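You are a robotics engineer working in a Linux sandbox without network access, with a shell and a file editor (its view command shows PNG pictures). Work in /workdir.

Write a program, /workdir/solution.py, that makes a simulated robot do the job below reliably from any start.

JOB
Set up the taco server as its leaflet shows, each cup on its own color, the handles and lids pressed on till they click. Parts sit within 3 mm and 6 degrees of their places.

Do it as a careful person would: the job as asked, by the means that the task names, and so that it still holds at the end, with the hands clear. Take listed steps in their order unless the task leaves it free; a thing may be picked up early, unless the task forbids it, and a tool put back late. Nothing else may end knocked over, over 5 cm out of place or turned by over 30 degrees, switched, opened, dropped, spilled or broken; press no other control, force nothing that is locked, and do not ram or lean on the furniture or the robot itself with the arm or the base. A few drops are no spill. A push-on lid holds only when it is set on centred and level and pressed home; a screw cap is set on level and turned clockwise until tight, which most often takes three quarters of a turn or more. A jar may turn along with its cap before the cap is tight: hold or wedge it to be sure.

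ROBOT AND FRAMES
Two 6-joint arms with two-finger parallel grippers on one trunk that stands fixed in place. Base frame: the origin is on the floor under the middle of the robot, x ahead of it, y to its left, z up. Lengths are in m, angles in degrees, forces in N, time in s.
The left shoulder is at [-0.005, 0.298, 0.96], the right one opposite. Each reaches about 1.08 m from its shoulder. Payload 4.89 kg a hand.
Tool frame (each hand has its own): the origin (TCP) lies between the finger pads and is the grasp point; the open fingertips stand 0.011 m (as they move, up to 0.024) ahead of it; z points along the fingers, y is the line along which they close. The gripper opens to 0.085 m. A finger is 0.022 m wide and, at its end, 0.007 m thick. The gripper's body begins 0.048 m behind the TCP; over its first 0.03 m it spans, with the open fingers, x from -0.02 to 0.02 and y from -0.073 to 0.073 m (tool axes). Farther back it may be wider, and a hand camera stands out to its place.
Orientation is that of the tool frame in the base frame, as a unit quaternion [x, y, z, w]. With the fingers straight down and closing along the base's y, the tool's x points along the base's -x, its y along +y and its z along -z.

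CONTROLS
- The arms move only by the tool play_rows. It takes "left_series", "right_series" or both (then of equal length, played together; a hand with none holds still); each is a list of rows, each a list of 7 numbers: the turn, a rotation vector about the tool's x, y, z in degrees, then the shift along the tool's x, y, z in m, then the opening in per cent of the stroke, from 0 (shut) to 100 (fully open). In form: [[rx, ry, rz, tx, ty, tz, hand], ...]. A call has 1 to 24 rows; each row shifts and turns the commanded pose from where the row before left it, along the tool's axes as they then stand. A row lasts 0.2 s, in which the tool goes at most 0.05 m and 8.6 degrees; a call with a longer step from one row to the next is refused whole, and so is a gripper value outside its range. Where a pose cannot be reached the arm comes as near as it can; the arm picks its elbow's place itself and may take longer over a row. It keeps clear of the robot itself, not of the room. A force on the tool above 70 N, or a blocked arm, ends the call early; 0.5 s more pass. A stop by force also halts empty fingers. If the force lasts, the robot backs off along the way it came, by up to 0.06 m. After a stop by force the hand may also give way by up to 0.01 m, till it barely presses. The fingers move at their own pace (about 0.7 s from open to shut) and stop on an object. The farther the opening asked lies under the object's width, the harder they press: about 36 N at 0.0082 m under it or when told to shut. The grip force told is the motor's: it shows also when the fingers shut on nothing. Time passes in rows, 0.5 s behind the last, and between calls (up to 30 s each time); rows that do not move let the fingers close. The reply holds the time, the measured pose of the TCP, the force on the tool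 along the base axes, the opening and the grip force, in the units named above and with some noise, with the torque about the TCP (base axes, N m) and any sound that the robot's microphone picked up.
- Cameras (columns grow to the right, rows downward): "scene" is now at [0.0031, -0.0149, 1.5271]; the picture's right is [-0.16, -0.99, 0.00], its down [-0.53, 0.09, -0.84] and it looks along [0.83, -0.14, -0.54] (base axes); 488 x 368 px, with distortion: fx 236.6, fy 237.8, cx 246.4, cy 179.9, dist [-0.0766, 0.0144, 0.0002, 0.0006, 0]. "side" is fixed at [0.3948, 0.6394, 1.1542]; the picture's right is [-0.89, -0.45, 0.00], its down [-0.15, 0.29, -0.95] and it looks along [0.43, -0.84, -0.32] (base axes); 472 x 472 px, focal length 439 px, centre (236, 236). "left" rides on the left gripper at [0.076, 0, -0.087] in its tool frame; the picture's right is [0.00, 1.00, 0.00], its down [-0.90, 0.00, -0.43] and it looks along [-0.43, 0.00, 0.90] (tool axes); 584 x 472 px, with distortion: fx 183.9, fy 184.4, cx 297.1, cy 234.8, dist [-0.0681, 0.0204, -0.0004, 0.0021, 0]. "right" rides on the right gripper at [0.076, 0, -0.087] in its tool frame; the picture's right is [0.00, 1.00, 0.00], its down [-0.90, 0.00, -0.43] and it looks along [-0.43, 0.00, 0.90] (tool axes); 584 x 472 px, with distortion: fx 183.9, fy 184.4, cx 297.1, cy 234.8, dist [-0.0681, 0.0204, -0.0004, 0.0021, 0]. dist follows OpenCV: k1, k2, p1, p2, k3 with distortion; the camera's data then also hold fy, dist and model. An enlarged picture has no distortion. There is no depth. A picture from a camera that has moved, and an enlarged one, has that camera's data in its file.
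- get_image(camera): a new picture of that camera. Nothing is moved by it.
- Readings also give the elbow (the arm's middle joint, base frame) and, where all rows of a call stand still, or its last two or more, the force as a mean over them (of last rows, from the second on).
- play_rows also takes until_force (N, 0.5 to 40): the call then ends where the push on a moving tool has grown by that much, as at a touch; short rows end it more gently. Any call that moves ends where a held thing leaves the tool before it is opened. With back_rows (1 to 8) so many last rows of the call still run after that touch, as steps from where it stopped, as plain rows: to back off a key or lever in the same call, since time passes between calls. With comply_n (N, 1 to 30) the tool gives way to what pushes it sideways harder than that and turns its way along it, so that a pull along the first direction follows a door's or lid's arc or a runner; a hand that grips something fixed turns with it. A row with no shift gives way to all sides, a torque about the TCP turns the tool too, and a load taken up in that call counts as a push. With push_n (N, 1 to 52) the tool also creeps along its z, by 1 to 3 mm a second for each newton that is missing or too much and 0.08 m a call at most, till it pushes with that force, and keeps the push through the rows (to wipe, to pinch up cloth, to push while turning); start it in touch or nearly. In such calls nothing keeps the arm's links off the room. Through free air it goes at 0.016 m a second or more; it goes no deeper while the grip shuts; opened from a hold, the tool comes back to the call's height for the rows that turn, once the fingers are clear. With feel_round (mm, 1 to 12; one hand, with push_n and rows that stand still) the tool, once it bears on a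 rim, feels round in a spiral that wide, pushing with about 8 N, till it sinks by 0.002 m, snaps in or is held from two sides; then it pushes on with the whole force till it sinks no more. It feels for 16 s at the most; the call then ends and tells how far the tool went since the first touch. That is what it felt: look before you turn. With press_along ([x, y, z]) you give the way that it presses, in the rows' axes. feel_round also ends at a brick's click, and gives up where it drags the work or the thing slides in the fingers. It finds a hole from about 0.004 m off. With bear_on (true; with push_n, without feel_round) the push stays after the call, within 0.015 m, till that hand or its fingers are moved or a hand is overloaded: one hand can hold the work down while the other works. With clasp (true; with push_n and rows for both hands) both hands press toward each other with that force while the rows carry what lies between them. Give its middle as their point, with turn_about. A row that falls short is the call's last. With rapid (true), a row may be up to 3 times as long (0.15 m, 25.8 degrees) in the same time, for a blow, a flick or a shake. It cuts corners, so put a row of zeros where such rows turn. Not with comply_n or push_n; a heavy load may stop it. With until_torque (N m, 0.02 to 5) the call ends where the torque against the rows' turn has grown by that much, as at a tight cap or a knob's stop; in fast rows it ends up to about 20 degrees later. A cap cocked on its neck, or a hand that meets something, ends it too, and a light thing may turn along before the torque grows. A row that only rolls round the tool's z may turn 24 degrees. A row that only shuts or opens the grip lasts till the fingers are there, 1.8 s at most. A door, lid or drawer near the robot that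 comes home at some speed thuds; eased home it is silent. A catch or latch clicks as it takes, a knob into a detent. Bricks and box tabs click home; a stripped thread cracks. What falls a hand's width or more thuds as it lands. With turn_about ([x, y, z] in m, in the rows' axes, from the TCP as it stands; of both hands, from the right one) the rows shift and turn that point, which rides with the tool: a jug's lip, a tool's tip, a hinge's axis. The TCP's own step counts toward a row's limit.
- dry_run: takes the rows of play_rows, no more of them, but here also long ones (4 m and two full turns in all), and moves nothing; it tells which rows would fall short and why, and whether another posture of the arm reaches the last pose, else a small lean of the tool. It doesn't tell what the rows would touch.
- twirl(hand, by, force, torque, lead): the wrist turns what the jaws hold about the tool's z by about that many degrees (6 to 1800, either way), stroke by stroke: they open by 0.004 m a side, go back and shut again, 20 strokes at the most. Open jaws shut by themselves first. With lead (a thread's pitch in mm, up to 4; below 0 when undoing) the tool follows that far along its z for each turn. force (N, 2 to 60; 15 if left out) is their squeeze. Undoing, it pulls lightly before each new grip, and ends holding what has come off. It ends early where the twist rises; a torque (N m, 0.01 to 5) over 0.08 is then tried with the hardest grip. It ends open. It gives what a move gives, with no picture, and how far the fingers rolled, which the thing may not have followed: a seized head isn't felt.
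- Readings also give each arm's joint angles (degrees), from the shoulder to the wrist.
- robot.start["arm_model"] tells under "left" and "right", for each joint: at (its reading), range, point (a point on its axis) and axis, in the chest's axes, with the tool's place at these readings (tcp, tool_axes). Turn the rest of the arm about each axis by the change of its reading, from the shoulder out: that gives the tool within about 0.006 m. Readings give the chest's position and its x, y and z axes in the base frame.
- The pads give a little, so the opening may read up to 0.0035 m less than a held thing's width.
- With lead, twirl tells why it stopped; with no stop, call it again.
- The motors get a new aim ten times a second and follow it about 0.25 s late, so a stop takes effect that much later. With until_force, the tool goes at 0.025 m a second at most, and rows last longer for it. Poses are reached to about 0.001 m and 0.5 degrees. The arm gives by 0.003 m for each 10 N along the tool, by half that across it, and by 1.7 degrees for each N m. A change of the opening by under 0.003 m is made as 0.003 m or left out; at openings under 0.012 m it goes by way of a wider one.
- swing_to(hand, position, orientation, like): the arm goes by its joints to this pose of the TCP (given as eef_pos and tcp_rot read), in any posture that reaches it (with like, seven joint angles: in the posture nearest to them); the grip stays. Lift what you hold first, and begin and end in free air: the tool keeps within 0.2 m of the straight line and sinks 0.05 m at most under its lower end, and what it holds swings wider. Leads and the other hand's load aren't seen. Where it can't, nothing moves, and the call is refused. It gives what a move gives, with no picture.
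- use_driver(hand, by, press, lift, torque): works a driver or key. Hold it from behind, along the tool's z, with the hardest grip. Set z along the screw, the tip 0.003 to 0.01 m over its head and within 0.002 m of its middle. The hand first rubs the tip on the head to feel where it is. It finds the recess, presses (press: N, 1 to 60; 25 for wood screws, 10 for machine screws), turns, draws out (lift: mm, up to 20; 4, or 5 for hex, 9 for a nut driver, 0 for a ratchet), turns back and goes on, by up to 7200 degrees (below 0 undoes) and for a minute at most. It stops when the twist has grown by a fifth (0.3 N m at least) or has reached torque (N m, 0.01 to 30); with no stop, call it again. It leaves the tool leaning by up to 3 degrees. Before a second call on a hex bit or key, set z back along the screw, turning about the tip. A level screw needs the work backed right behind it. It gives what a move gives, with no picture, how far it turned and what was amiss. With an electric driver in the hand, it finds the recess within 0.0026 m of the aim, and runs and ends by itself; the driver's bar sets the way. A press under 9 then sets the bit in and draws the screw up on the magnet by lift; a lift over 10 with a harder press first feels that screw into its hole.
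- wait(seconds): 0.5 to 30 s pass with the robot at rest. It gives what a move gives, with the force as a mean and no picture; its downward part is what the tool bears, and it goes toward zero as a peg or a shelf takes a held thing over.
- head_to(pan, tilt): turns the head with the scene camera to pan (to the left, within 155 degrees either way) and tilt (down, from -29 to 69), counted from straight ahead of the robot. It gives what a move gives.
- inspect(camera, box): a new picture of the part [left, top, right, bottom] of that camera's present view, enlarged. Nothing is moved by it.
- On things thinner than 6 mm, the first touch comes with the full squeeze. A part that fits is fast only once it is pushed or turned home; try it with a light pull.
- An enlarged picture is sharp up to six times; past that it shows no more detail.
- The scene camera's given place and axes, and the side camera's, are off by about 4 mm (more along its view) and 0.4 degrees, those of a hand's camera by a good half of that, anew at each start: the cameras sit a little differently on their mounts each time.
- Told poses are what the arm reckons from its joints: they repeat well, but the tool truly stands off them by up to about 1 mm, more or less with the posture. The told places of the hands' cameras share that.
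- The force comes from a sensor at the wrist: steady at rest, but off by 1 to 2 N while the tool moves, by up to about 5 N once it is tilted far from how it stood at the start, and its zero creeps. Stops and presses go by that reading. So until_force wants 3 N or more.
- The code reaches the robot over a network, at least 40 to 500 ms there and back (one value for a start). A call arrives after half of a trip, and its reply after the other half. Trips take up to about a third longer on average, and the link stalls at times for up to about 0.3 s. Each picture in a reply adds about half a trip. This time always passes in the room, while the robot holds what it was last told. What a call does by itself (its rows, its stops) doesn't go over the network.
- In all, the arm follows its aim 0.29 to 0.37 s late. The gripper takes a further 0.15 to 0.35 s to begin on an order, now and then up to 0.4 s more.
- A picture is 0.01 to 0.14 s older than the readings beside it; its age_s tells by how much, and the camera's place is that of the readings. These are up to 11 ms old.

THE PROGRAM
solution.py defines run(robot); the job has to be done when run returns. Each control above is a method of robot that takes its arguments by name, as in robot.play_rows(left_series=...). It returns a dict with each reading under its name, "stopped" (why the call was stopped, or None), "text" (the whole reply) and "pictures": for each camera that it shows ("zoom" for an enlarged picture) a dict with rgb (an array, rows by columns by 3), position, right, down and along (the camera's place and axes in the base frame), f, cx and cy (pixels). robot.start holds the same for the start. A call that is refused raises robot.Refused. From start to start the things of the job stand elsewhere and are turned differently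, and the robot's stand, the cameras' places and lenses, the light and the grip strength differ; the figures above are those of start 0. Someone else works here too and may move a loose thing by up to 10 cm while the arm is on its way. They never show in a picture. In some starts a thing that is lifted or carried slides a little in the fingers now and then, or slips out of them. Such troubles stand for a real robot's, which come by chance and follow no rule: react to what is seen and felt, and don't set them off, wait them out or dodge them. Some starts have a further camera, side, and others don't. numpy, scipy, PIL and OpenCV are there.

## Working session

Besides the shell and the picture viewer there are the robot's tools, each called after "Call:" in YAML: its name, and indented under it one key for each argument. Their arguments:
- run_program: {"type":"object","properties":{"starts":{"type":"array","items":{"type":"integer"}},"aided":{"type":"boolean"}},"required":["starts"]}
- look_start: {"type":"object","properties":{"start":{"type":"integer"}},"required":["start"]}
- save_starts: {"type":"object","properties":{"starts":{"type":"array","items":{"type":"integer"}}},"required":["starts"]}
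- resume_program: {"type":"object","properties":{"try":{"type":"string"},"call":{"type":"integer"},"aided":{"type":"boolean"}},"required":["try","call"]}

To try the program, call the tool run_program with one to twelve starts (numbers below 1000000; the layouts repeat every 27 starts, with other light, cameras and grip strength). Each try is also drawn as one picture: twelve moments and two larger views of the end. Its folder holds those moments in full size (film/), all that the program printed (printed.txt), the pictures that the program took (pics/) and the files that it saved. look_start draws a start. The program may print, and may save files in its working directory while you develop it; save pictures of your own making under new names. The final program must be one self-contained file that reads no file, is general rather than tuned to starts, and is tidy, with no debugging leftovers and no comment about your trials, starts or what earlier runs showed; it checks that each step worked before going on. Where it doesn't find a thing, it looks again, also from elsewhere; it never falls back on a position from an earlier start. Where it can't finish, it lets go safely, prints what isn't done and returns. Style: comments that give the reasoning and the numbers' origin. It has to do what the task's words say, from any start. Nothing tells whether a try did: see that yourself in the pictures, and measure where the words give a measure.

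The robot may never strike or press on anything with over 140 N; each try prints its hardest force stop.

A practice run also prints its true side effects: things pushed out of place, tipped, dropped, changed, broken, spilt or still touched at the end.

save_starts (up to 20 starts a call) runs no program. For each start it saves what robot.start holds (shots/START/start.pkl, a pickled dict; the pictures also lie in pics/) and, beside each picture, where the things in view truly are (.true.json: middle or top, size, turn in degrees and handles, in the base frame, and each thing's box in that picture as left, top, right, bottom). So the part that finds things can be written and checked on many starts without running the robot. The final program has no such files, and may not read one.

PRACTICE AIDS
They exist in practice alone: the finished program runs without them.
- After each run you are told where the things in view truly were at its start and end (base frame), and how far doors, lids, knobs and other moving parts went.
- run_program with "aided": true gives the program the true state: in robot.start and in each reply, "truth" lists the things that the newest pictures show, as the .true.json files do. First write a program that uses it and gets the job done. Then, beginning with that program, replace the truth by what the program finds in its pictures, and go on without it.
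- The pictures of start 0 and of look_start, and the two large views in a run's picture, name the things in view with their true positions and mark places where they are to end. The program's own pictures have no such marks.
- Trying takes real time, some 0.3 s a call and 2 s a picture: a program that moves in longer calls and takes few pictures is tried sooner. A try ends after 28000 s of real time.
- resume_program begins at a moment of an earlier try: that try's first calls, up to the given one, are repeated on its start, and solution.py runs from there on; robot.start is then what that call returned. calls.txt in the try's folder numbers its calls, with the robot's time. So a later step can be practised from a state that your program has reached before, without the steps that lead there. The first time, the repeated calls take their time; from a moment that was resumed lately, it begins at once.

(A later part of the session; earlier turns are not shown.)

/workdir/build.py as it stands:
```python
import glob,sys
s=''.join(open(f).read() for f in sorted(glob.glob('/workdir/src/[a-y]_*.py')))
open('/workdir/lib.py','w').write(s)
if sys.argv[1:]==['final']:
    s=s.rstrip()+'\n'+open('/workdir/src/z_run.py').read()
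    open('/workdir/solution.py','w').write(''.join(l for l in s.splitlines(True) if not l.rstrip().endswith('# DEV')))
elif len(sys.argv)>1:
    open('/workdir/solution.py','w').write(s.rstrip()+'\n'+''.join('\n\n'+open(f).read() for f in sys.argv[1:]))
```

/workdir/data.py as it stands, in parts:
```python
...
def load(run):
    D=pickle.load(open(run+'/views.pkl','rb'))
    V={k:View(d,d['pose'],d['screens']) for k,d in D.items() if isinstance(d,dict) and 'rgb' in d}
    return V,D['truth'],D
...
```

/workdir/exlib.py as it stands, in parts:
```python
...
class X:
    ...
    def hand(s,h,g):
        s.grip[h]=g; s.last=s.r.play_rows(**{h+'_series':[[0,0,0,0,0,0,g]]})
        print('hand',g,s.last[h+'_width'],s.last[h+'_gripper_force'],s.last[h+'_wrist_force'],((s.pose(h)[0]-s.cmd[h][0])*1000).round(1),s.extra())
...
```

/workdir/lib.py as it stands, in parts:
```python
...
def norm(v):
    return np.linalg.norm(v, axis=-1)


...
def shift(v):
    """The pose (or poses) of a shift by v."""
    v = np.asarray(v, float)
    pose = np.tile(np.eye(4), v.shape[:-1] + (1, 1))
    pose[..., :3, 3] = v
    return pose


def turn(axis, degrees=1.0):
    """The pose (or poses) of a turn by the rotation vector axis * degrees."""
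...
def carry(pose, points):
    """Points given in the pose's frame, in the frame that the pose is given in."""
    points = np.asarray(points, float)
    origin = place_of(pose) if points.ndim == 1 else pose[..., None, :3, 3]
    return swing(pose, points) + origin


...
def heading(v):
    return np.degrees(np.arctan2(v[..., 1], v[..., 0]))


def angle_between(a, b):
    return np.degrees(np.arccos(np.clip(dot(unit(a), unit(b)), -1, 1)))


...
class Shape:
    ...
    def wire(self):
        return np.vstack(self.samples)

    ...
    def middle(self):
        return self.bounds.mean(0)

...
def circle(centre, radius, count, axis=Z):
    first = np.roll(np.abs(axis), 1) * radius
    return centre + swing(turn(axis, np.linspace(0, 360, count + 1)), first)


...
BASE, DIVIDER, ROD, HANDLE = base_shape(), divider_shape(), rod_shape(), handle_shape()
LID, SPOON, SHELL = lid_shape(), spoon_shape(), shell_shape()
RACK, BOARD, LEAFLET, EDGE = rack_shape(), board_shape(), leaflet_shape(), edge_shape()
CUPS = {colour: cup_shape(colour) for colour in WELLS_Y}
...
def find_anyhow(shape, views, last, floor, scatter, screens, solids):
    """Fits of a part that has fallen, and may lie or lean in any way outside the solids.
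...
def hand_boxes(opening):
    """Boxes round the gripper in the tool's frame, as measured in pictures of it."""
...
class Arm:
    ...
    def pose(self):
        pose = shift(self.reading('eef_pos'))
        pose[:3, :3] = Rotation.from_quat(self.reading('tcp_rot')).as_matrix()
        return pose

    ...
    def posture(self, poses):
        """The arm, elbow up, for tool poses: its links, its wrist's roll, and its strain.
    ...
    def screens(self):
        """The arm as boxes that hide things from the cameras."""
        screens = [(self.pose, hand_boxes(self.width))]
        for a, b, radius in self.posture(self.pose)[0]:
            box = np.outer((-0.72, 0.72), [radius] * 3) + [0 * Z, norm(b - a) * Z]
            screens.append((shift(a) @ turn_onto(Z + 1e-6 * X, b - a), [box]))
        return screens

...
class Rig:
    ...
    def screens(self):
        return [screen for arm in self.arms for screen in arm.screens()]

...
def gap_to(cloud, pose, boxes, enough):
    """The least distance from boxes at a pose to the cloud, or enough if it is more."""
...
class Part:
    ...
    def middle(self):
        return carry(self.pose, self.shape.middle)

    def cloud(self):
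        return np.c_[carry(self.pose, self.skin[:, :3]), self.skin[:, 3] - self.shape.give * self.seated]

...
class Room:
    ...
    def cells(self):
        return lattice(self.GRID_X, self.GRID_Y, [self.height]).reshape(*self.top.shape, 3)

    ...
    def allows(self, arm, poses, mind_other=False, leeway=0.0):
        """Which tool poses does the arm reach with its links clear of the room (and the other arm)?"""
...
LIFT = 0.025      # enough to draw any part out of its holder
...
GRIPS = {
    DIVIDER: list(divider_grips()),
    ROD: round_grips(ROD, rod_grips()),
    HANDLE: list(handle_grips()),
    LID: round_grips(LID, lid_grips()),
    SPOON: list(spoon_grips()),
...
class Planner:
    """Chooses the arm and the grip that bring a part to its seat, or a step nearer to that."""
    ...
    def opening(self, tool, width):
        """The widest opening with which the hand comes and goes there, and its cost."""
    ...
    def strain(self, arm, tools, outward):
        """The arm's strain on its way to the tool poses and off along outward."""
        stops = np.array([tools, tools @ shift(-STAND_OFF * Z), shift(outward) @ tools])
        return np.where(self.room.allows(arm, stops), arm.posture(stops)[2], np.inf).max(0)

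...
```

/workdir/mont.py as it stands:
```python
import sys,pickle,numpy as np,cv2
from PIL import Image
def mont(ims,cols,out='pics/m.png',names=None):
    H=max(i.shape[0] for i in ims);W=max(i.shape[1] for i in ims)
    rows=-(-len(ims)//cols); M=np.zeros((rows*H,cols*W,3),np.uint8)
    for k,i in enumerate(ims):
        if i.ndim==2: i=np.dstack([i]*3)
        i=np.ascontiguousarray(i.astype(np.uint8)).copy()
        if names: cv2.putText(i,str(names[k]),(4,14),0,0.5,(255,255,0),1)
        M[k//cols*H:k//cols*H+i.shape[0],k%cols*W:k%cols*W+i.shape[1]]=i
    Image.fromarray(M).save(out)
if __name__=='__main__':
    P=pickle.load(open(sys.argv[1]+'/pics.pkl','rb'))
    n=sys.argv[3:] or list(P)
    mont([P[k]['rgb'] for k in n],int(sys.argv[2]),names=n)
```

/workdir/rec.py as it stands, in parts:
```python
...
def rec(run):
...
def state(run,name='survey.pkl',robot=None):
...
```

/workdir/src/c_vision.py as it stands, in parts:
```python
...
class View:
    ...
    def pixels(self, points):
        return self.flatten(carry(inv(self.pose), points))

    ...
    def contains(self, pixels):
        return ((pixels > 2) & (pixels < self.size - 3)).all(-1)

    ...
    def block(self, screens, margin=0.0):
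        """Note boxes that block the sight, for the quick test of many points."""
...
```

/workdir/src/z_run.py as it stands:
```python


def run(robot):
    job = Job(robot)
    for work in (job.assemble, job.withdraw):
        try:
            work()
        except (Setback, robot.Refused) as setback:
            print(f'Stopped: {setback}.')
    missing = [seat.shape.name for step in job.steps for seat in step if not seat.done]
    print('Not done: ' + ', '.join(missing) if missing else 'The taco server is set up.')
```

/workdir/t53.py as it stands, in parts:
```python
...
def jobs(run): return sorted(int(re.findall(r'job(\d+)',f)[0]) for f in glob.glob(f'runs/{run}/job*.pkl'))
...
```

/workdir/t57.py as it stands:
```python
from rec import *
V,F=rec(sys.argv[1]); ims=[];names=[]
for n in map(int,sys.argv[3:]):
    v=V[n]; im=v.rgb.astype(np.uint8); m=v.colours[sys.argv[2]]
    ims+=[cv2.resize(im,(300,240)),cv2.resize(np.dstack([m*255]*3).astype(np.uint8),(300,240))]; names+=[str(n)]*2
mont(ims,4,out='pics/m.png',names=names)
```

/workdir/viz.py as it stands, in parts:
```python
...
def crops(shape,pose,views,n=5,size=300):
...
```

```bash
cd /workdir && cat > t60.py <<'E'
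from rec import *
V,F=rec('033_start45'); job=state('033_start45','job450.pkl'); room=job.room
views=[V[n] for n in (412,414,416,418,420,421)]
for v in views: v.block(room.screens())
last=job.hand.part.pose
last=shift((.59,.13,.74))@turn(Z,0)@SHELL.tumbles[0]
fits=find_anyhow(SHELL,views,last,room.height,.03,room.screens(),[])
for f in sorted(fits,key=lambda f:-f.score)[:4]: print(f.score,carry(f.pose,SHELL.middle)*1e3,angle_between(f.pose[:3,2],Z))
f=max(fits,key=lambda f:f.score)
mont(crops(SHELL,f.pose,views,3,240),6,out='pics/m.png')
E
python3 t60.py
```

```text
0.6465264300787966 [588.6  133.77 751.54] 80.66097281828213
0.6460658648890522 [588.6  133.74 751.56] 80.65617048524622
0.6449781187481994 [588.61 133.69 751.56] 80.63569055635817
0.6449781187481994 [588.61 133.69 751.56] 80.63569055635817
```

View /workdir/pics/m.png

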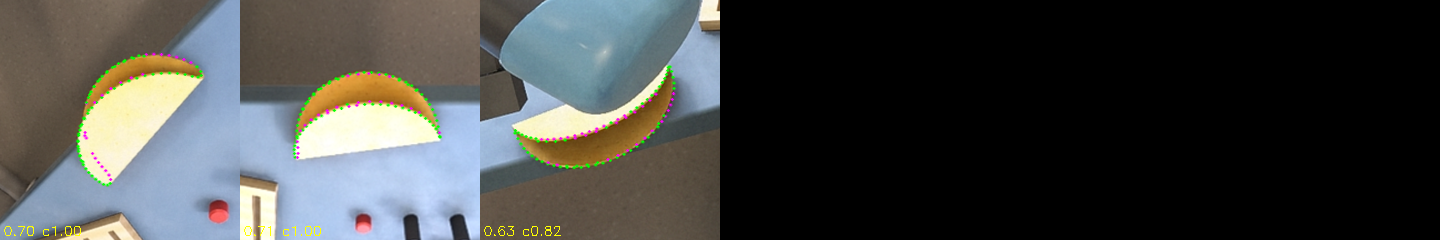

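```bash
cd /workdir && sed -i "1s/.*/ODDS={'shell':.6,'spoon':.5,'':0}; Job.PATIENCE=6; STEPS=7; CAP=1200/" dev_inject.py && python3 build.py dev_log.py dev_inject.py dev_job.py
```

```text
(no output)
```

Call:
run_program:
  starts: [45,71,54,55,56]
  aided: true

```text
start 45: the program ran to its end; ended at 1589 s after 736 calls; force stops 0; side effects: none; picture: runs/034_start45/film.png
truly, at the start (base frame, m): taco server base middle [0.752, -0.316, 0.75], turned -93.0 degrees; rack divider middle [0.72, 0.016, 0.77], turned -105.0 degrees; rack divider middle [0.711, -0.018, 0.77], turned -105.0 degrees; rack divider middle [0.701, -0.053, 0.77], turned -105.0 degrees; rack divider middle [0.692, -0.088, 0.77], turned -105.0 degrees; taco shell middle [0.919, 0.032, 0.775], turned -96.0 degrees; taco shell middle [0.914, -0.022, 0.775], turned -96.0 degrees; taco shell middle [0.909, -0.076, 0.775], turned -96.0 degrees; tie rod middle [0.908, -0.34, 0.766], turned -180.0 degrees; guacamole cup middle [0.729, -0.567, 0.759], turned -12.0 degrees; dip spoon middle [0.948, -0.4, 0.79], turned -90.0 degrees; salsa cup middle [0.791, -0.741, 0.759], turned 35.0 degrees; dip spoon middle [0.948, -0.435, 0.79], turned -90.0 degrees; sour cream cup middle [0.651, -0.711, 0.759], turned 148.0 degrees; dip spoon middle [0.948, -0.47, 0.79], turned -90.0 degrees; carrying handle middle [0.948, -0.225, 0.771], turned 0.0 degrees
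truly, at the end (base frame, m): taco server base middle [0.752, -0.316, 0.75], turned -93.0 degrees; rack divider middle [0.751, -0.336, 0.776], turned -93.0 degrees; rack divider middle [0.753, -0.292, 0.776], turned -93.0 degrees; rack divider middle [0.755, -0.248, 0.776], turned -92.0 degrees; rack divider middle [0.757, -0.205, 0.776], turned -93.0 degrees; taco shell middle [0.756, -0.227, 0.787], turned -93.0 degrees; taco shell middle [0.752, -0.314, 0.787], turned -92.0 degrees; taco shell middle [0.841, -0.131, 0.763], turned 146.0 degrees; tie rod middle [0.823, -0.278, 0.785], turned 177.0 degrees; guacamole cup middle [0.814, -0.395, 0.77], turned -5.0 degrees; dip spoon middle [0.683, -0.433, 0.791], turned -93.0 degrees; salsa cup middle [0.75, -0.392, 0.77], turned 98.0 degrees; dip spoon middle [0.747, -0.436, 0.791], turned -93.0 degrees; sour cream cup middle [0.686, -0.389, 0.77], turned -140.0 degrees; dip spoon middle [0.811, -0.439, 0.791], turned -93.0 degrees; carrying handle middle [0.746, -0.464, 0.774], turned -93.0 degrees
370 DROP shell. | 465 DROP shell. | 558 DROP shell. | 615 fallen shell is not in sight. | 645 no shell is in sight and in reach. | 675 no shell is in sight and in reach. | 705 no shell is in sight and in reach. | 735 no shell is in sight and in reach. | 735 Stopped: a step cannot be finished | 736 ['shell'] |

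start 71: the program ran to its end; ended at 2924 s after 929 calls; force stops 0; side effects: taco divider1 on the floor; picture: runs/034_start71/film.png
truly, at the start (base frame, m): taco server base middle [0.728, -0.323, 0.75], turned -95.0 degrees; rack divider middle [0.716, 0.009, 0.77], turned -94.0 degrees; rack divider middle [0.714, -0.026, 0.77], turned -94.0 degrees; rack divider middle [0.711, -0.062, 0.77], turned -94.0 degrees; rack divider middle [0.709, -0.098, 0.77], turned -94.0 degrees; taco shell middle [0.873, 0.01, 0.775], turned -89.0 degrees; taco shell middle [0.874, -0.044, 0.775], turned -89.0 degrees; taco shell middle [0.874, -0.098, 0.775], turned -89.0 degrees; tie rod middle [0.908, -0.34, 0.766], turned -180.0 degrees; guacamole cup middle [0.865, -0.635, 0.759], turned 88.0 degrees; dip spoon middle [0.948, -0.4, 0.79], turned -90.0 degrees; salsa cup middle [0.671, -0.591, 0.759], turned -16.0 degrees; dip spoon middle [0.948, -0.435, 0.79], turned -90.0 degrees; sour cream cup middle [0.981, -0.546, 0.759], turned -136.0 degrees; dip spoon middle [0.948, -0.47, 0.79], turned -90.0 degrees; carrying handle middle [1.006, -0.114, 0.747], turned -164.0 degrees
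truly, at the end (base frame, m): taco server base middle [0.727, -0.322, 0.75], turned -95.0 degrees; rack divider middle [0.726, -0.342, 0.776], turned -94.0 degrees; rack divider middle [0.463, 0.162, 0.003], turned 170.0 degrees; rack divider middle [0.729, -0.299, 0.776], turned -94.0 degrees; rack divider middle [0.739, -0.186, 0.763], turned -111.0 degrees; taco shell middle [0.873, 0.01, 0.775], turned -89.0 degrees; taco shell middle [0.874, -0.044, 0.775], turned -89.0 degrees; taco shell middle [0.874, -0.098, 0.775], turned -89.0 degrees; tie rod middle [0.908, -0.34, 0.766], turned -180.0 degrees; guacamole cup middle [0.865, -0.635, 0.759], turned 88.0 degrees; dip spoon middle [0.948, -0.4, 0.79], turned -90.0 degrees; salsa cup middle [0.671, -0.591, 0.759], turned -16.0 degrees; dip spoon middle [0.948, -0.435, 0.79], turned -90.0 degrees; sour cream cup middle [0.981, -0.546, 0.759], turned -136.0 degrees; dip spoon middle [0.948, -0.47, 0.79], turned -90.0 degrees; carrying handle middle [1.006, -0.114, 0.747], turned -164.0 degrees
71 divider did not come along. | 104 held thing left tool. | 133 fingers met something on their way to divider. | 185 fingers met something on their way to divider. | 314 fallen divider is not in sight. | 352 held thing left tool. | 379 no divider is in sight and in reach. | 408 no divider is in sight and in reach. | 439 divider needs another grip. | 444 divider needs another grip. | 454 jaws missed divider. | 602 divider did not come along. | 738 held thing left tool. | 780 no divider is in sight and in reach. | 845 no divider is in sight and in reach. | 928 no divider is in sight and in reach. | 928 Stopped: a step cannot be finished | 929 ['divider'] |

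start 54: the program ran to its end; ended at 1494 s after 791 calls; force stops 0; side effects: none; picture: runs/034_start54/film.png
truly, at the start (base frame, m): taco server base middle [0.776, -0.265, 0.75], turned -91.0 degrees; rack divider middle [0.699, 0.065, 0.77], turned -98.0 degrees; rack divider middle [0.694, 0.03, 0.77], turned -98.0 degrees; rack divider middle [0.689, -0.006, 0.77], turned -98.0 degrees; rack divider middle [0.684, -0.042, 0.77], turned -98.0 degrees; taco shell middle [0.69, 0.136, 0.767], turned 100.0 degrees; taco shell middle [0.882, 0.007, 0.775], turned -86.0 degrees; taco shell middle [0.886, -0.047, 0.775], turned -86.0 degrees; tie rod middle [0.908, -0.29, 0.766], turned -180.0 degrees; guacamole cup middle [0.725, -0.484, 0.759], turned 88.0 degrees; dip spoon middle [0.948, -0.35, 0.79], turned -90.0 degrees; salsa cup middle [0.805, -0.681, 0.759], turned 119.0 degrees; dip spoon middle [0.948, -0.385, 0.79], turned -90.0 degrees; sour cream cup middle [0.82, -0.586, 0.759], turned 76.0 degrees; dip spoon middle [0.948, -0.42, 0.79], turned -90.0 degrees; carrying handle middle [0.943, 0.158, 0.747], turned 166.0 degrees
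truly, at the end (base frame, m): taco server base middle [0.776, -0.265, 0.75], turned -91.0 degrees; rack divider middle [0.775, -0.285, 0.776], turned -91.0 degrees; rack divider middle [0.775, -0.241, 0.776], turned -90.0 degrees; rack divider middle [0.776, -0.197, 0.776], turned -90.0 degrees; rack divider middle [0.777, -0.154, 0.776], turned -91.0 degrees; taco shell middle [0.776, -0.219, 0.787], turned 89.0 degrees; taco shell middle [0.776, -0.175, 0.787], turned -91.0 degrees; taco shell middle [0.776, -0.264, 0.787], turned -91.0 degrees; tie rod middle [0.845, -0.226, 0.785], turned 179.0 degrees; guacamole cup middle [0.839, -0.342, 0.77], turned 136.0 degrees; dip spoon middle [0.71, -0.384, 0.791], turned -89.0 degrees; salsa cup middle [0.775, -0.341, 0.77], turned 44.0 degrees; dip spoon middle [0.774, -0.386, 0.791], turned -91.0 degrees; sour cream cup middle [0.712, -0.341, 0.77], turned 30.0 degrees; dip spoon middle [0.838, -0.386, 0.791], turned -91.0 degrees; carrying handle middle [0.774, -0.413, 0.774], turned -91.0 degrees
207 handle is not in its place. | 399 DROP spoon. | 448 DROP spoon. | 554 DROP shell. | 651 DROP shell. | 722 shell has shifted. | 791 ALL DONE |

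start 55: the program ran to its end; ended at 931 s after 369 calls; force stops 0; side effects: none; picture: runs/034_start55/film.png
truly, at the start (base frame, m): taco server base middle [0.742, -0.315, 0.75], turned -91.0 degrees; rack divider middle [0.685, 0.028, 0.77], turned -78.0 degrees; rack divider middle [0.693, -0.007, 0.77], turned -78.0 degrees; rack divider middle [0.7, -0.042, 0.77], turned -78.0 degrees; rack divider middle [0.707, -0.078, 0.77], turned -78.0 degrees; taco shell middle [0.912, 0.08, 0.767], turned -99.0 degrees; taco shell middle [0.908, -0.053, 0.775], turned -85.0 degrees; taco shell middle [0.913, -0.107, 0.775], turned -85.0 degrees; tie rod middle [0.896, -0.359, 0.766], turned 177.0 degrees; guacamole cup middle [0.742, -0.655, 0.759], turned 15.0 degrees; dip spoon middle [0.933, -0.421, 0.79], turned -93.0 degrees; salsa cup middle [1.106, -0.61, 0.759], turned -35.0 degrees; dip spoon middle [0.931, -0.456, 0.79], turned -93.0 degrees; sour cream cup middle [1.051, -0.734, 0.759], turned 152.0 degrees; dip spoon middle [0.93, -0.491, 0.79], turned -93.0 degrees; carrying handle middle [0.942, -0.247, 0.771], turned -3.0 degrees
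truly, at the end (base frame, m): taco server base middle [0.742, -0.313, 0.75], turned -90.0 degrees; rack divider middle [0.742, -0.333, 0.776], turned -90.0 degrees; rack divider middle [0.742, -0.289, 0.776], turned -90.0 degrees; rack divider middle [0.742, -0.245, 0.776], turned -90.0 degrees; rack divider middle [0.742, -0.201, 0.776], turned -90.0 degrees; taco shell middle [0.912, 0.08, 0.767], turned -99.0 degrees; taco shell middle [0.908, -0.053, 0.775], turned -85.0 degrees; taco shell middle [0.913, -0.107, 0.775], turned -85.0 degrees; tie rod middle [0.811, -0.271, 0.785], turned 180.0 degrees; guacamole cup middle [0.806, -0.39, 0.77], turned 8.0 degrees; dip spoon middle [0.933, -0.421, 0.79], turned -93.0 degrees; salsa cup middle [1.106, -0.61, 0.759], turned -35.0 degrees; dip spoon middle [0.931, -0.456, 0.79], turned -93.0 degrees; sour cream cup middle [0.678, -0.389, 0.77], turned -166.0 degrees; dip spoon middle [0.929, -0.491, 0.79], turned -93.0 degrees; carrying handle middle [0.741, -0.461, 0.774], turned -90.0 degrees
224 no red cup is in sight and in reach. | 254 no red cup is in sight and in reach. | 256 right camera finds no place to look from. | 286 no red cup is in sight and in reach. | 288 right camera finds no place to look from. | 318 no red cup is in sight and in reach. | 320 right camera finds no place to look from. | 368 Stopped: a step cannot be finished | 369 ['red cup'] |

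start 56: the program ran to its end; ended at 1885 s after 923 calls; force stops 0; side effects: none; picture: runs/034_start56/film.png
truly, at the start (base frame, m): taco server base middle [0.754, -0.328, 0.75], turned -89.0 degrees; rack divider middle [0.696, -0.011, 0.77], turned -86.0 degrees; rack divider middle [0.698, -0.047, 0.77], turned -86.0 degrees; rack divider middle [0.701, -0.083, 0.77], turned -86.0 degrees; rack divider middle [0.703, -0.119, 0.77], turned -86.0 degrees; taco shell middle [0.918, 0.013, 0.775], turned -124.0 degrees; taco shell middle [0.888, -0.032, 0.775], turned -124.0 degrees; taco shell middle [0.858, -0.077, 0.775], turned -124.0 degrees; tie rod middle [0.892, -0.338, 0.766], turned -179.0 degrees; guacamole cup middle [0.644, -0.705, 0.759], turned -72.0 degrees; dip spoon middle [0.933, -0.397, 0.79], turned -89.0 degrees; salsa cup middle [0.923, -0.534, 0.759], turned 98.0 degrees; dip spoon middle [0.933, -0.432, 0.79], turned -89.0 degrees; sour cream cup middle [0.757, -0.652, 0.759], turned 0.0 degrees; dip spoon middle [0.933, -0.467, 0.79], turned -89.0 degrees; carrying handle middle [0.978, -0.263, 0.747], turned -176.0 degrees
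truly, at the end (base frame, m): taco server base middle [0.752, -0.328, 0.75], turned -90.0 degrees; rack divider middle [0.752, -0.348, 0.776], turned -90.0 degrees; rack divider middle [0.752, -0.304, 0.776], turned -90.0 degrees; rack divider middle [0.752, -0.26, 0.776], turned -90.0 degrees; rack divider middle [0.752, -0.216, 0.776], turned -90.0 degrees; taco shell middle [0.752, -0.238, 0.787], turned -90.0 degrees; taco shell middle [0.752, -0.326, 0.787], turned -90.0 degrees; taco shell middle [0.834, -0.127, 0.752], turned -115.0 degrees; tie rod middle [0.821, -0.287, 0.785], turned 180.0 degrees; guacamole cup middle [0.816, -0.405, 0.77], turned -81.0 degrees; dip spoon middle [0.688, -0.448, 0.791], turned -90.0 degrees; salsa cup middle [0.752, -0.404, 0.77], turned 129.0 degrees; dip spoon middle [0.751, -0.448, 0.791], turned -90.0 degrees; sour cream cup middle [0.688, -0.404, 0.77], turned 18.0 degrees; dip spoon middle [0.815, -0.448, 0.791], turned -90.0 degrees; carrying handle middle [0.751, -0.476, 0.774], turned 90.0 degrees
378 DROP shell. | 510 DROP shell. | 605 DROP shell. | 662 fallen shell is not in sight. | 691 no shell is in sight and in reach. | 720 no shell is in sight and in reach. | 824 jaws missed shell. | 922 jaws missed shell. | 922 Stopped: a step cannot be finished | 923 ['shell'] |
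```

```bash
cd /workdir; python3 build.py; for r in 55 71; do echo "-- $r"; grep '^==\|^!!\|^>>' runs/034_start$r/log.txt | tail -n +$([ $r = 55 ] && echo 18 || echo 1) | cut -c1-120; done; ls -la runs/034_start71/*.pkl | awk '{print $5,$9}' | grep views
```

```text
-- 55
>> handle tilt 0 at [ 0.942 -0.246  0.772] seat(r w10 t8>8 c4) 0s
== white cup 208
>> white cup tilt 0 at [ 1.051 -0.733  0.759] seat(r w54 t44>44 c75) 1s
== red cup 224
!! Trying again: no red cup is in sight and in reach.
== red cup 254
!! Trying again: no red cup is in sight and in reach.
!! Trying again: the right camera finds no place to look from.
== red cup 286
!! Trying again: no red cup is in sight and in reach.
!! Trying again: the right camera finds no place to look from.
== red cup 318
!! Trying again: no red cup is in sight and in reach.
!! Trying again: the right camera finds no place to look from.
== green cup 350
>> green cup tilt 0 at [ 0.742 -0.654  0.759] seat(r w54 t0>0 c1) 1s
!! Stopped: a step cannot be finished
!! ['red cup']
-- 71
== divider 45
>> divider tilt 0 at [0.717 0.009 0.769] seat(r w6 t0>0 c1) 0s
>> divider tilt 0 at [0.716 0.01  0.769] seat(r w6 t0>0 c1) 0s
== divider 63
>> divider tilt 0 at [ 0.714 -0.026  0.769] seat(r w6 t0>0 c1) 0s
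>> divider tilt 0 at [ 0.714 -0.026  0.769] seat(r w6 t0>0 c1) 0s
!! Trying again: the divider did not come along.
== divider 95
>> divider tilt 0 at [ 0.714 -0.026  0.769] seat(r w6 t7>7 c17) 0s
>> divider tilt 0 at [ 0.714 -0.026  0.769] seat(r w6 t7>7 c17) 0s
!! Trying again: stopped in row 5 (right hand): the held thing left the tool; the commanded pose is now the measured one
== divider 128
>> divider tilt 53 at [ 0.713 -0.044  0.768] edge(r w37 t0>37 c289) 309s
!! Trying again: the fingers met something on their way to the divider.
== divider 180
>> divider tilt 53 at [ 0.713 -0.044  0.768] edge(r w42 t37>0 c225) 22s
!! Trying again: the fingers met something on their way to the divider.
== divider 232
>> divider tilt 0 at [ 0.711 -0.072  0.769] seat(r w6 t0>0 c99) 13s
>> divider tilt 0 at [ 0.711 -0.073  0.769] seat(r w6 t0>0 c99) 0s
== divider 250
>> divider tilt 53 at [ 0.713 -0.044  0.768] edge(r w42 t37>0 c225) 15s
!! Trying again: the fallen divider is not in sight.
== divider 343
>> divider tilt 1 at [ 0.709 -0.104  0.769] seat(r w6 t1>0 c1) 0s
>> divider tilt 1 at [ 0.709 -0.104  0.769] seat(r w6 t1>0 c1) 0s
!! Trying again: stopped in row 10 (right hand): the held thing left the tool; the commanded pose is now the measured on
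== divider 376
== divider 379
!! Trying again: no divider is in sight and in reach.
== divider 408
!! Trying again: no divider is in sight and in reach.
== divider 437
>> divider tilt 90 at [ 0.743 -0.187  0.762] edge(r w52 t0>0 c141) 12s
!! Trying again: the divider needs another grip.
== divider 442
>> divider tilt 90 at [ 0.743 -0.188  0.762] edge(r w52 t0>0 c172) 12s
!! Trying again: the divider needs another grip.
== divider 447
>> divider tilt 90 at [ 0.744 -0.188  0.762] edge(r w52 t0>0 c189) 12s
!! Trying again: the jaws missed the divider.
== divider 475
>> divider tilt 0 at [ 0.733 -0.255  0.775] edge(r w6 t15>90 c109) 125s
>> divider tilt 0 at [ 0.733 -0.254  0.775] seat(r w6 t0>0 c0) 0s
== divider 492
>> divider tilt 0 at [ 0.737 -0.211  0.775] edge(r w6 t15>90 c94) 178s
>> divider tilt 0 at [ 0.737 -0.21   0.775] seat(r w6 t8>7 c17) 0s
== divider 509
>> divider tilt 0 at [ 0.733 -0.255  0.775] edge(r w6 t15>90 c109) 111s
>> divider tilt 0 at [ 0.733 -0.254  0.775] seat(r w6 t0>0 c0) 0s
== divider 526
>> divider tilt 0 at [ 0.737 -0.211  0.775] edge(r w6 t15>90 c94) 104s
>> divider tilt 0 at [ 0.737 -0.21   0.775] seat(r w6 t7>7 c17) 0s
== divider 543
>> divider tilt 0 at [ 0.734 -0.255  0.775] edge(r w6 t15>90 c109) 124s
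>> divider tilt 0 at [ 0.734 -0.254  0.775] seat(r w6 t0>0 c0) 0s
== divider 560
>> divider tilt 0 at [ 0.737 -0.211  0.776] edge(r w6 t15>90 c94) 137s
>> divider tilt 0 at [ 0.737 -0.21   0.775] seat(r w6 t8>8 c17) 0s
== divider 577
>> divider tilt 0 at [ 0.733 -0.255  0.776] edge(r w6 t15>90 c109) 124s
>> divider tilt 0 at [ 0.734 -0.254  0.775] seat(r w6 t0>0 c0) 0s
== divider 594
>> divider tilt 0 at [ 0.737 -0.211  0.776] edge(r w6 t15>90 c94) 168s
>> divider tilt 0 at [ 0.737 -0.211  0.775] seat(r w6 t7>7 c17) 0s
!! Trying again: the divider did not come along.
== divider 644
>> divider tilt 0 at [ 0.737 -0.211  0.775] seat(r w6 t8>8 c32) 52s
>> divider tilt 0 at [ 0.737 -0.21   0.775] seat(r w6 t8>8 c32) 68s
== divider 661
>> divider tilt 0 at [ 0.733 -0.254  0.775] edge(r w6 t15>90 c124) 129s
>> divider tilt 0 at [ 0.733 -0.254  0.775] seat(r w6 t0>0 c0) 0s
== divider 678
>> divider tilt 0 at [ 0.736 -0.211  0.775] edge(r w6 t15>90 c94) 208s
>> divider tilt 0 at [ 0.737 -0.21   0.775] seat(r w6 t7>8 c32) 0s
== divider 695
>> divider tilt 0 at [ 0.733 -0.255  0.775] edge(r w6 t15>90 c124) 103s
>> divider tilt 0 at [ 0.733 -0.254  0.776] seat(r w6 t0>0 c0) 0s
== divider 712
>> divider tilt 0 at [ 0.737 -0.211  0.775] edge(r w6 t15>90 c94) 99s
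>> divider tilt 0 at [ 0.737 -0.21   0.775] seat(r w6 t7>8 c32) 0s
== divider 729
>> divider tilt 0 at [ 0.733 -0.254  0.776] edge(r w6 t15>90 c124) 159s
>> divider tilt 0 at [ 0.733 -0.254  0.775] seat(r w6 t0>0 c0) 0s
!! Trying again: stopped in row 8 (right hand): the held thing left the tool; the commanded pose is now the measured one
== divider 780
!! Trying again: no divider is in sight and in reach.
== divider 845
!! Trying again: no divider is in sight and in reach.
== divider 928
!! Trying again: no divider is in sight and in reach.
!! Stopped: a step cannot be finished
!! ['divider']
17129594 runs/034_start71/views000.pkl
18398497 runs/034_start71/views001.pkl
17673610 runs/034_start71/views002.pkl
20436204 runs/034_start71/views003.pkl
18868366 runs/034_start71/views004.pkl
13624201 runs/034_start71/views005.pkl
16134919 runs/034_start71/views006.pkl
16978909 runs/034_start71/views007.pkl
22256773 runs/034_start71/views008.pkl
6497248 runs/034_start71/views009.pkl
```

```bash
cd /workdir && cat > t61.py <<'E'
from rec import *
job=state('034_start55','job224.pkl'); room=job.room
print([(p.shape.name,p.middle.round(3).tolist()) for p in room.parts if p.shape in (LEAFLET,LID,*CUPS.values())])
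print(room.walls)
V,F=rec('034_start55')
ks=[k for k in sorted(V) if k<=46][-16:]
p=np.array((1.106,-.61,.76)); ims=[];names=[]
for k in ks:
    v=V[k]
    if v.contains(v.pixels(p)): ims.append(cv2.resize(v.rgb.astype(np.uint8),(400,320))); names.append(str(k))
mont(ims,4,out='pics/m.png',names=names)
E
python3 t61.py
```

```text
[('leaflet', [1.095, 0.161, 0.868]), ('leaflet', [1.134, -0.338, 0.868]), ('white cup', [0.678, -0.389, 0.77]), ('red cup', [1.107, -0.609, 0.759]), ('green cup', [0.742, -0.654, 0.759]), ('lid', [0.882, -0.617, 0.751]), ('lid', [0.787, -0.547, 0.751]), ('lid', [0.68, -0.553, 0.751])]
[(array([ 0.92, -0.82,  0.  ]), array([0., 1., 0.])), (array([ 1.28, -0.06,  0.  ]), array([-1.,  0.,  0.]))]
```

View /workdir/pics/m.png

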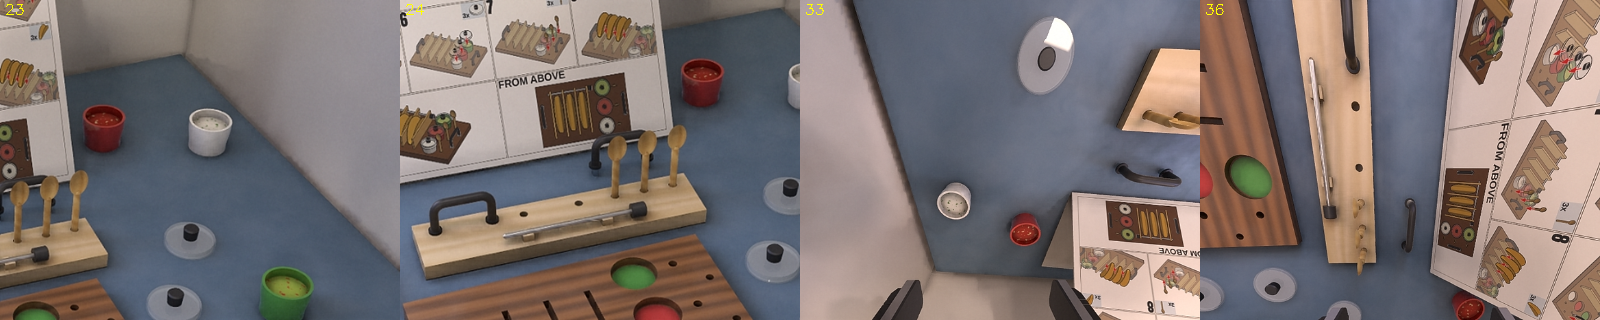

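```bash
cd /workdir && grep -h '>> red cup' runs/0{2,3}*_start{1,28,55}/log.txt | head; cat > t61.py <<'E'
from rec import *
job=state('034_start55','job224.pkl'); room=job.room
part=[p for p in room.parts if p.shape.name=='red cup'][0]; seat=job.steps[3][1]; arm=job.rig.arms[0]
pl=Planner(room,part,seat); G=GRIPS[part.shape]; takes=part.pose@np.array([g.pose for g in G])
reach=np.isfinite(arm.posture(takes)[2]); ok=np.isfinite(pl.strain(arm,takes,LIFT*Z))
print(len(G),reach.sum(),room.allows(arm,takes).sum(),ok.sum())
for i in np.flatnonzero(reach):
    t=takes[i]; cl=room.clutter; 
    print(i,'tilt %.0f head %.0f'%(angle_between(t[:3,2],-Z),heading(t[:3,2])),'camup',t[2,0]>0,ok[i],pl.opening(t,G[i].width),'gap clutter %.1f'%(1e3*gap_to(cl,t,hand_boxes(.06),.02)),'parts %.1f'%(1e3*gap_to(np.vstack([p.cloud() for p in room.parts if p is not part]),t,hand_boxes(.06),.02)))
c=room.clutter; c=c[norm(c[:,:2]-part.middle[:2])<.15]; print(len(c),c.min(0),c.max(0))
E
python3 t61.py
```

```text
>> red cup tilt 0 at [ 1.105 -0.611  0.759] table(r w54 t40>40 c174) 21s
>> red cup tilt 0 at [ 0.661 -0.7    0.76 ] seat(r w54 t11>11 c4) 1s
720 20 6 6
0 tilt 55 head 1 camup False False (None, inf) gap clutter -15.6 parts 3.1
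1 tilt 55 head 1 camup True False (None, inf) gap clutter -15.6 parts 3.1
2 tilt 44 head 1 camup False True (None, inf) gap clutter -15.2 parts 2.6
3 tilt 44 head 1 camup True True (None, inf) gap clutter -15.2 parts 2.6
30 tilt 55 head 16 camup False False (None, inf) gap clutter -7.2 parts 10.6
31 tilt 55 head 16 camup True False (None, inf) gap clutter -7.2 parts 10.6
320 tilt 55 head -29 camup True False (None, inf) gap clutter -22.9 parts -9.5
321 tilt 55 head -29 camup False False (None, inf) gap clutter -22.9 parts -9.5
349 tilt 44 head -14 camup False True (None, inf) gap clutter -13.0 parts -7.2
351 tilt 55 head -14 camup False False (None, inf) gap clutter -23.4 parts -5.9
378 tilt 44 head 1 camup True True (None, inf) gap clutter -15.2 parts 2.6
379 tilt 44 head 1 camup False True (None, inf) gap clutter -15.2 parts 2.6
380 tilt 55 head 1 camup True False (None, inf) gap clutter -15.6 parts 3.1
381 tilt 55 head 1 camup False False (None, inf) gap clutter -15.6 parts 3.1
410 tilt 55 head 16 camup True False (None, inf) gap clutter -7.2 parts 10.6
411 tilt 55 head 16 camup False False (None, inf) gap clutter -7.2 parts 10.6
660 tilt 55 head -29 camup False False (None, inf) gap clutter -22.9 parts -9.5
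661 tilt 55 head -29 camup True False (None, inf) gap clutter -22.9 parts -9.5
690 tilt 55 head -14 camup False False (None, inf) gap clutter -23.4 parts -5.9
692 tilt 44 head -14 camup False True (None, inf) gap clutter -13.0 parts -7.2
2200 [ 1.04 -0.76  0.74  0.  ] [ 1.26 -0.5   0.89  0.  ]grep: runs/02*_start55/log.txt: No such file or directory
grep: runs/03*_start1/log.txt: No such file or directory
grep: runs/03*_start28/log.txt: No such file or directory
```

```bash
cd /workdir && cat > t62.py <<'E'
from rec import *
from t53 import jobs
def topc(room,centre,half=.2,px=500):
    im=np.full((px,px,3),255,np.uint8); k=px/(2*half)
    def dot_(p,c,r=1): d=p[:2]-centre[:2]; cv2.circle(im,(int(px/2-d[1]*k),int(px/2-d[0]*k)),r,c,-1)
    for p in room.cells[room.bare]: dot_(p,(215,225,255),3)
    C=room.clutter[np.argsort(room.clutter[:,2])]
    for p in C: h=(p[2]-room.height)/.16; dot_(p,(255,int(230*(1-h)),0),3)
    for part in sorted(room.parts,key=lambda p:p.middle[2]):
        for p in carry(part.pose,part.shape.wire[:,:3]) if part.shape in (BASE,BOARD,LEAFLET) else part.cloud(): dot_(p,(0,0,255) if part.astray else (0,140,0) if part.seated else (0,0,0))
    return im
if __name__=='__main__':
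    ims=[];names=[]
    for a in sys.argv[1:]:
        run,n,x,y,h=a.split(':'); n=max(j for j in jobs(run) if j<=int(n)); ims.append(topc(state(run,f'job{n}.pkl').room,np.array([float(x),float(y)]),float(h))); names.append(a)
    mont(ims,3,out='pics/m.png',names=names)
E
python3 t62.py 034_start55:224:1.08:-.6:.25 034_start55:254:1.08:-.6:.25 034_start71:128:.72:-.05:.2
```

```text
(no output)
```

View /workdir/pics/m.png

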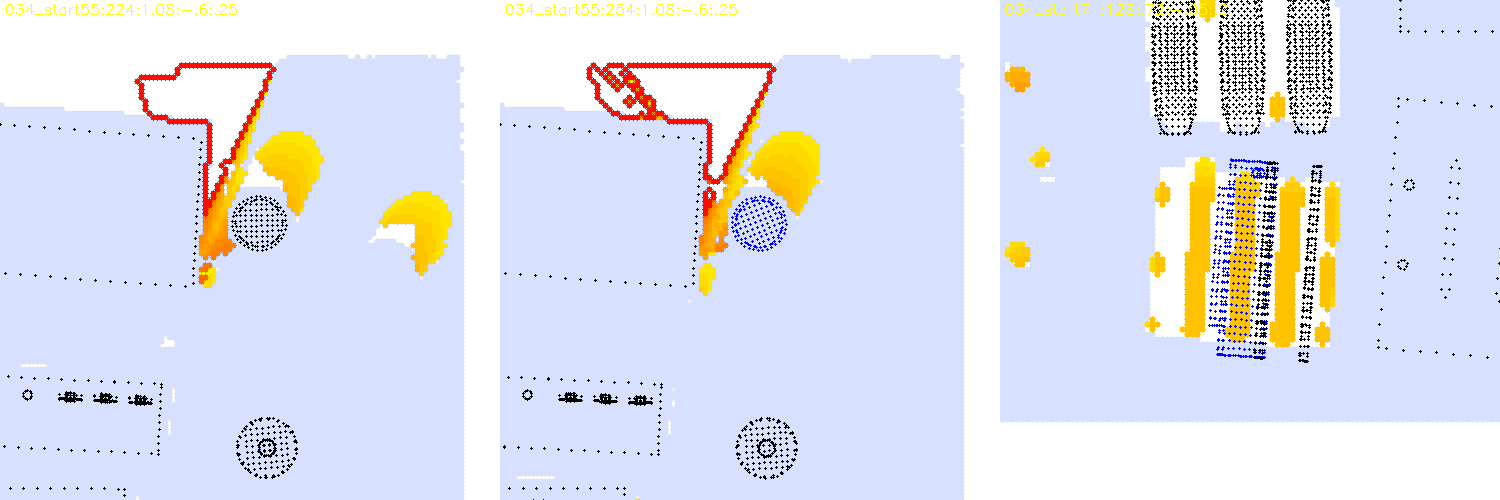

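```bash
cd /workdir && python3 t57.py 034_start55 table 33 31 23 36; cat > t58.py <<'E'
from rec import *
import glob
for run in sorted(glob.glob('runs/03[2-4]_*'))+sorted(glob.glob('runs/029_*')):
    f=open(run+'/views000.pkl','rb') if glob.glob(run+'/views000.pkl') else None
    if not f: continue
    out={}
    for i in range(22):
        d=pickle.load(f)
        if i in (12,17,18):
            rgb=cv2.GaussianBlur(cv2.imdecode(d['png'],1).astype(np.float32),(0,0),1)+4; r,g,b=rgb.transpose(2,0,1); w=(r-b)/(r+b); m=(w<-.04)&(b>g)&(g>r)
            out[d['cam']+str(i)]=np.percentile(w[m],[50,95]).round(2).tolist()
    print(run[5:],out)
E
python3 t58.py
```

```text
032_start30 {'scene12': [-0.19, -0.07], 'right17': [-0.18, -0.04], 'right18': [-0.18, -0.05]}
032_start33 {'scene12': [-0.16, -0.06], 'right17': [-0.15, -0.09], 'right18': [-0.14, -0.09]}
032_start35 {'scene12': [-0.19, -0.09], 'right17': [-0.19, -0.05], 'right18': [-0.2, -0.05]}
032_start40 {'scene12': [-0.16, -0.1], 'right17': [-0.16, -0.08], 'right18': [-0.15, -0.1]}
032_start41 {'scene12': [-0.19, -0.09], 'right17': [-0.2, -0.05], 'right18': [-0.19, -0.05]}
033_start45 {'scene12': [-0.11, -0.07], 'right17': [-0.11, -0.07], 'right18': [-0.12, -0.07]}
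033_start46 {'scene12': [-0.15, -0.07], 'right17': [-0.14, -0.09], 'right18': [-0.13, -0.09]}
033_start67 {'scene12': [-0.19, -0.07], 'right17': [-0.13, -0.07], 'right18': [-0.12, -0.07]}
033_start86 {'scene12': [-0.19, -0.09], 'right17': [-0.14, -0.08], 'right18': [-0.13, -0.09]}
033_start92 {'scene12': [-0.2, -0.11], 'right17': [-0.19, -0.13], 'right18': [-0.18, -0.13]}
034_start45 {'scene12': [-0.11, -0.07], 'right17': [-0.11, -0.07], 'right18': [-0.12, -0.07]}
034_start54 {'scene12': [-0.12, -0.08], 'right17': [-0.11, -0.07], 'right18': [-0.13, -0.08]}
034_start55 {'scene12': [-0.16, -0.08], 'right17': [-0.1, -0.06], 'right18': [-0.09, -0.06]}
034_start56 {'scene12': [-0.19, -0.08], 'right17': [-0.17, -0.06], 'right18': [-0.16, -0.07]}
034_start71 {'scene12': [-0.21, -0.09], 'right17': [-0.15, -0.08], 'right18': [-0.14, -0.09]}
```

View /workdir/pics/m.png

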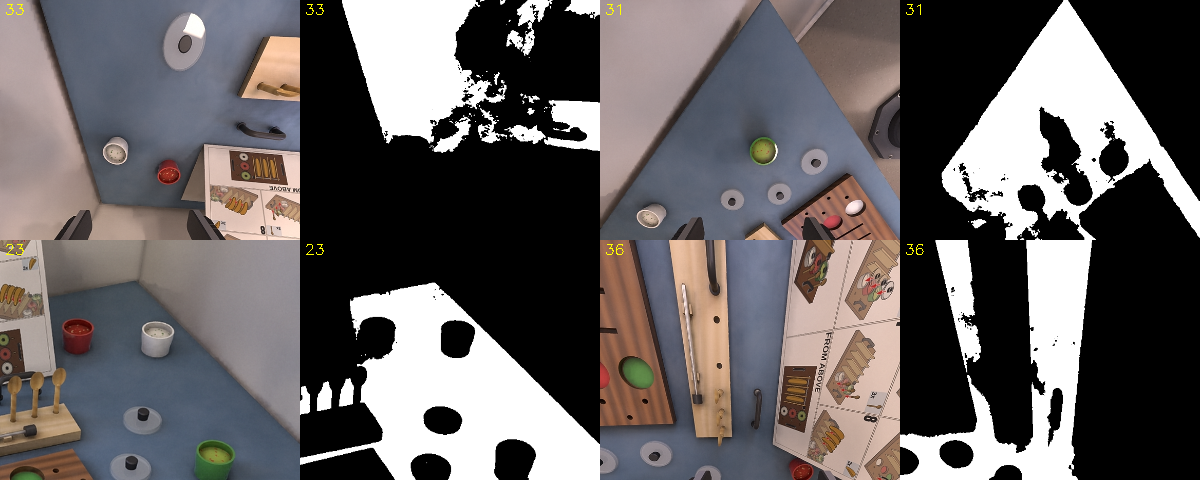

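Call:
save_starts:
  starts: [135,136,137,138,139,140,141,142,143,144,145,146,147,148,149,150,151,152,153,154]

```text
shots/135: start.pkl, pics/000_scene.true.json, pics/000_right.true.json, pics/000_left.true.json, pics/000_side.true.json
shots/136: start.pkl, pics/000_scene.true.json, pics/000_right.true.json, pics/000_left.true.json, pics/000_side.true.json
shots/137: start.pkl, pics/000_scene.true.json, pics/000_right.true.json, pics/000_left.true.json, pics/000_side.true.json
shots/138: start.pkl, pics/000_scene.true.json, pics/000_right.true.json, pics/000_left.true.json, pics/000_side.true.json
shots/139: start.pkl, pics/000_scene.true.json, pics/000_right.true.json, pics/000_left.true.json, pics/000_side.true.json
shots/140: start.pkl, pics/000_scene.true.json, pics/000_right.true.json, pics/000_left.true.json, pics/000_side.true.json
shots/141: start.pkl, pics/000_scene.true.json, pics/000_right.true.json, pics/000_left.true.json, pics/000_side.true.json
shots/142: start.pkl, pics/000_scene.true.json, pics/000_right.true.json, pics/000_left.true.json, pics/000_side.true.json
shots/143: start.pkl, pics/000_scene.true.json, pics/000_right.true.json, pics/000_left.true.json, pics/000_side.true.json
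shots/144: start.pkl, pics/000_scene.true.json, pics/000_right.true.json, pics/000_left.true.json, pics/000_side.true.json
shots/145: start.pkl, pics/000_scene.true.json, pics/000_right.true.json, pics/000_left.true.json, pics/000_side.true.json
shots/146: start.pkl, pics/000_scene.true.json, pics/000_right.true.json, pics/000_left.true.json, pics/000_side.true.json
shots/147: start.pkl, pics/000_scene.true.json, pics/000_right.true.json, pics/000_left.true.json, pics/000_side.true.json
shots/148: start.pkl, pics/000_scene.true.json, pics/000_right.true.json, pics/000_left.true.json, pics/000_side.true.json
shots/149: start.pkl, pics/000_scene.true.json, pics/000_right.true.json, pics/000_left.true.json, pics/000_side.true.json
shots/150: start.pkl, pics/000_scene.true.json, pics/000_right.true.json, pics/000_left.true.json, pics/000_side.true.json
shots/151: start.pkl, pics/000_scene.true.json, pics/000_right.true.json, pics/000_left.true.json, pics/000_side.true.json
shots/152: start.pkl, pics/000_scene.true.json, pics/000_right.true.json, pics/000_left.true.json, pics/000_side.true.json
shots/153: start.pkl, pics/000_scene.true.json, pics/000_right.true.json, pics/000_left.true.json, pics/000_side.true.json
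shots/154: start.pkl, pics/000_scene.true.json, pics/000_right.true.json, pics/000_left.true.json, pics/000_side.true.json
```

```bash
cd /workdir && ls shots | tr '\n' ' '; cat > t63.py <<'E'
import pickle,glob,numpy as np,cv2
np.set_printoptions(precision=3,suppress=True,linewidth=200)
def tint(rgb):
    px=cv2.blur(np.asarray(rgb,np.float32),(5,5))[::4,::4].reshape(-1,3)+4
    px=px[px.sum(1)>np.percentile(px.sum(1),10)]
    t=np.log(px/px[:,1:2]); w=t[:,0]-t[:,2]
    c=np.median(t[w<np.percentile(w,10)],0)
    for _ in range(8):
        m=np.linalg.norm(t-c,axis=1)<.08; c=np.median(t[m],0)
    return c,m.mean()
R={}
for f in sorted(glob.glob('shots/*/start.pkl')):
    s=pickle.load(open(f,'rb'))
    for cam in ('scene','right','left'):
        c,sh=tint(s['pictures'][cam]['rgb']); R.setdefault(cam,[]).append([c[0],c[2],np.tanh((c[0]-c[2])/2),sh,int(f.split('/')[1])])
for cam,r in R.items():
    r=np.array(r); print(cam,len(r)); print(np.percentile(r[:,:4],[0,10,50,90,100],axis=0).T, r[np.argsort(r[:,2])[[0,-1]],4], r[np.argmin(r[:,3]),4])
E
python3 t63.py
```

```text
0 1 10 11 12 13 135 136 137 138 139 14 140 141 142 143 144 145 146 147 148 149 15 150 151 152 153 154 16 17 18 19 2 3 4 5 6 7 8 9 scene 40
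[[-0.431 -0.351 -0.299 -0.247 -0.116]
 [ 0.133  0.169  0.243  0.307  0.326]
 [-0.361 -0.306 -0.26  -0.206 -0.149]
 [ 0.039  0.045  0.071  0.097  0.119]] [  9. 142.] 17.0
right 40
[[-0.249 -0.204 -0.166 -0.127 -0.101]
 [ 0.113  0.132  0.171  0.2    0.238]
 [-0.233 -0.196 -0.163 -0.136 -0.107]
 [ 0.055  0.077  0.092  0.112  0.126]] [154.  16.] 18.0
left 40
[[-0.245 -0.192 -0.164 -0.138 -0.09 ]
 [ 0.126  0.138  0.187  0.215  0.23 ]
 [-0.22  -0.199 -0.171 -0.138 -0.129]
 [ 0.089  0.123  0.146  0.182  0.197]] [  1. 147.] 147.0
```

```bash
cd /workdir && ls runs/034_start55/pics | head -5; ls runs/034_start55/pics | wc -l; ls runs/032_start30/pics | head -3
```

```text
000_left.json
000_left.png
000_right.json
000_right.png
000_scene.json
352
000_left.json
000_left.png
000_right.json
```

Call:
save_starts:
  starts: [30,33,35,40,41,45,46,67,86,92,54,55,56,71]

```text
shots/30: start.pkl, pics/000_scene.true.json, pics/000_right.true.json, pics/000_left.true.json, pics/000_side.true.json
shots/33: start.pkl, pics/000_scene.true.json, pics/000_right.true.json, pics/000_left.true.json, pics/000_side.true.json
shots/35: start.pkl, pics/000_scene.true.json, pics/000_right.true.json, pics/000_left.true.json, pics/000_side.true.json
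shots/40: start.pkl, pics/000_scene.true.json, pics/000_right.true.json, pics/000_left.true.json, pics/000_side.true.json
shots/41: start.pkl, pics/000_scene.true.json, pics/000_right.true.json, pics/000_left.true.json, pics/000_side.true.json
shots/45: start.pkl, pics/000_scene.true.json, pics/000_right.true.json, pics/000_left.true.json, pics/000_side.true.json
shots/46: start.pkl, pics/000_scene.true.json, pics/000_right.true.json, pics/000_left.true.json, pics/000_side.true.json
shots/67: start.pkl, pics/000_scene.true.json, pics/000_right.true.json, pics/000_left.true.json, pics/000_side.true.json
shots/86: start.pkl, pics/000_scene.true.json, pics/000_right.true.json, pics/000_left.true.json, pics/000_side.true.json
shots/92: start.pkl, pics/000_scene.true.json, pics/000_right.true.json, pics/000_left.true.json, pics/000_side.true.json
shots/54: start.pkl, pics/000_scene.true.json, pics/000_right.true.json, pics/000_left.true.json, pics/000_side.true.json
shots/55: start.pkl, pics/000_scene.true.json, pics/000_right.true.json, pics/000_left.true.json, pics/000_side.true.json
shots/56: start.pkl, pics/000_scene.true.json, pics/000_right.true.json, pics/000_left.true.json, pics/000_side.true.json
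shots/71: start.pkl, pics/000_scene.true.json, pics/000_right.true.json, pics/000_left.true.json, pics/000_side.true.json
```

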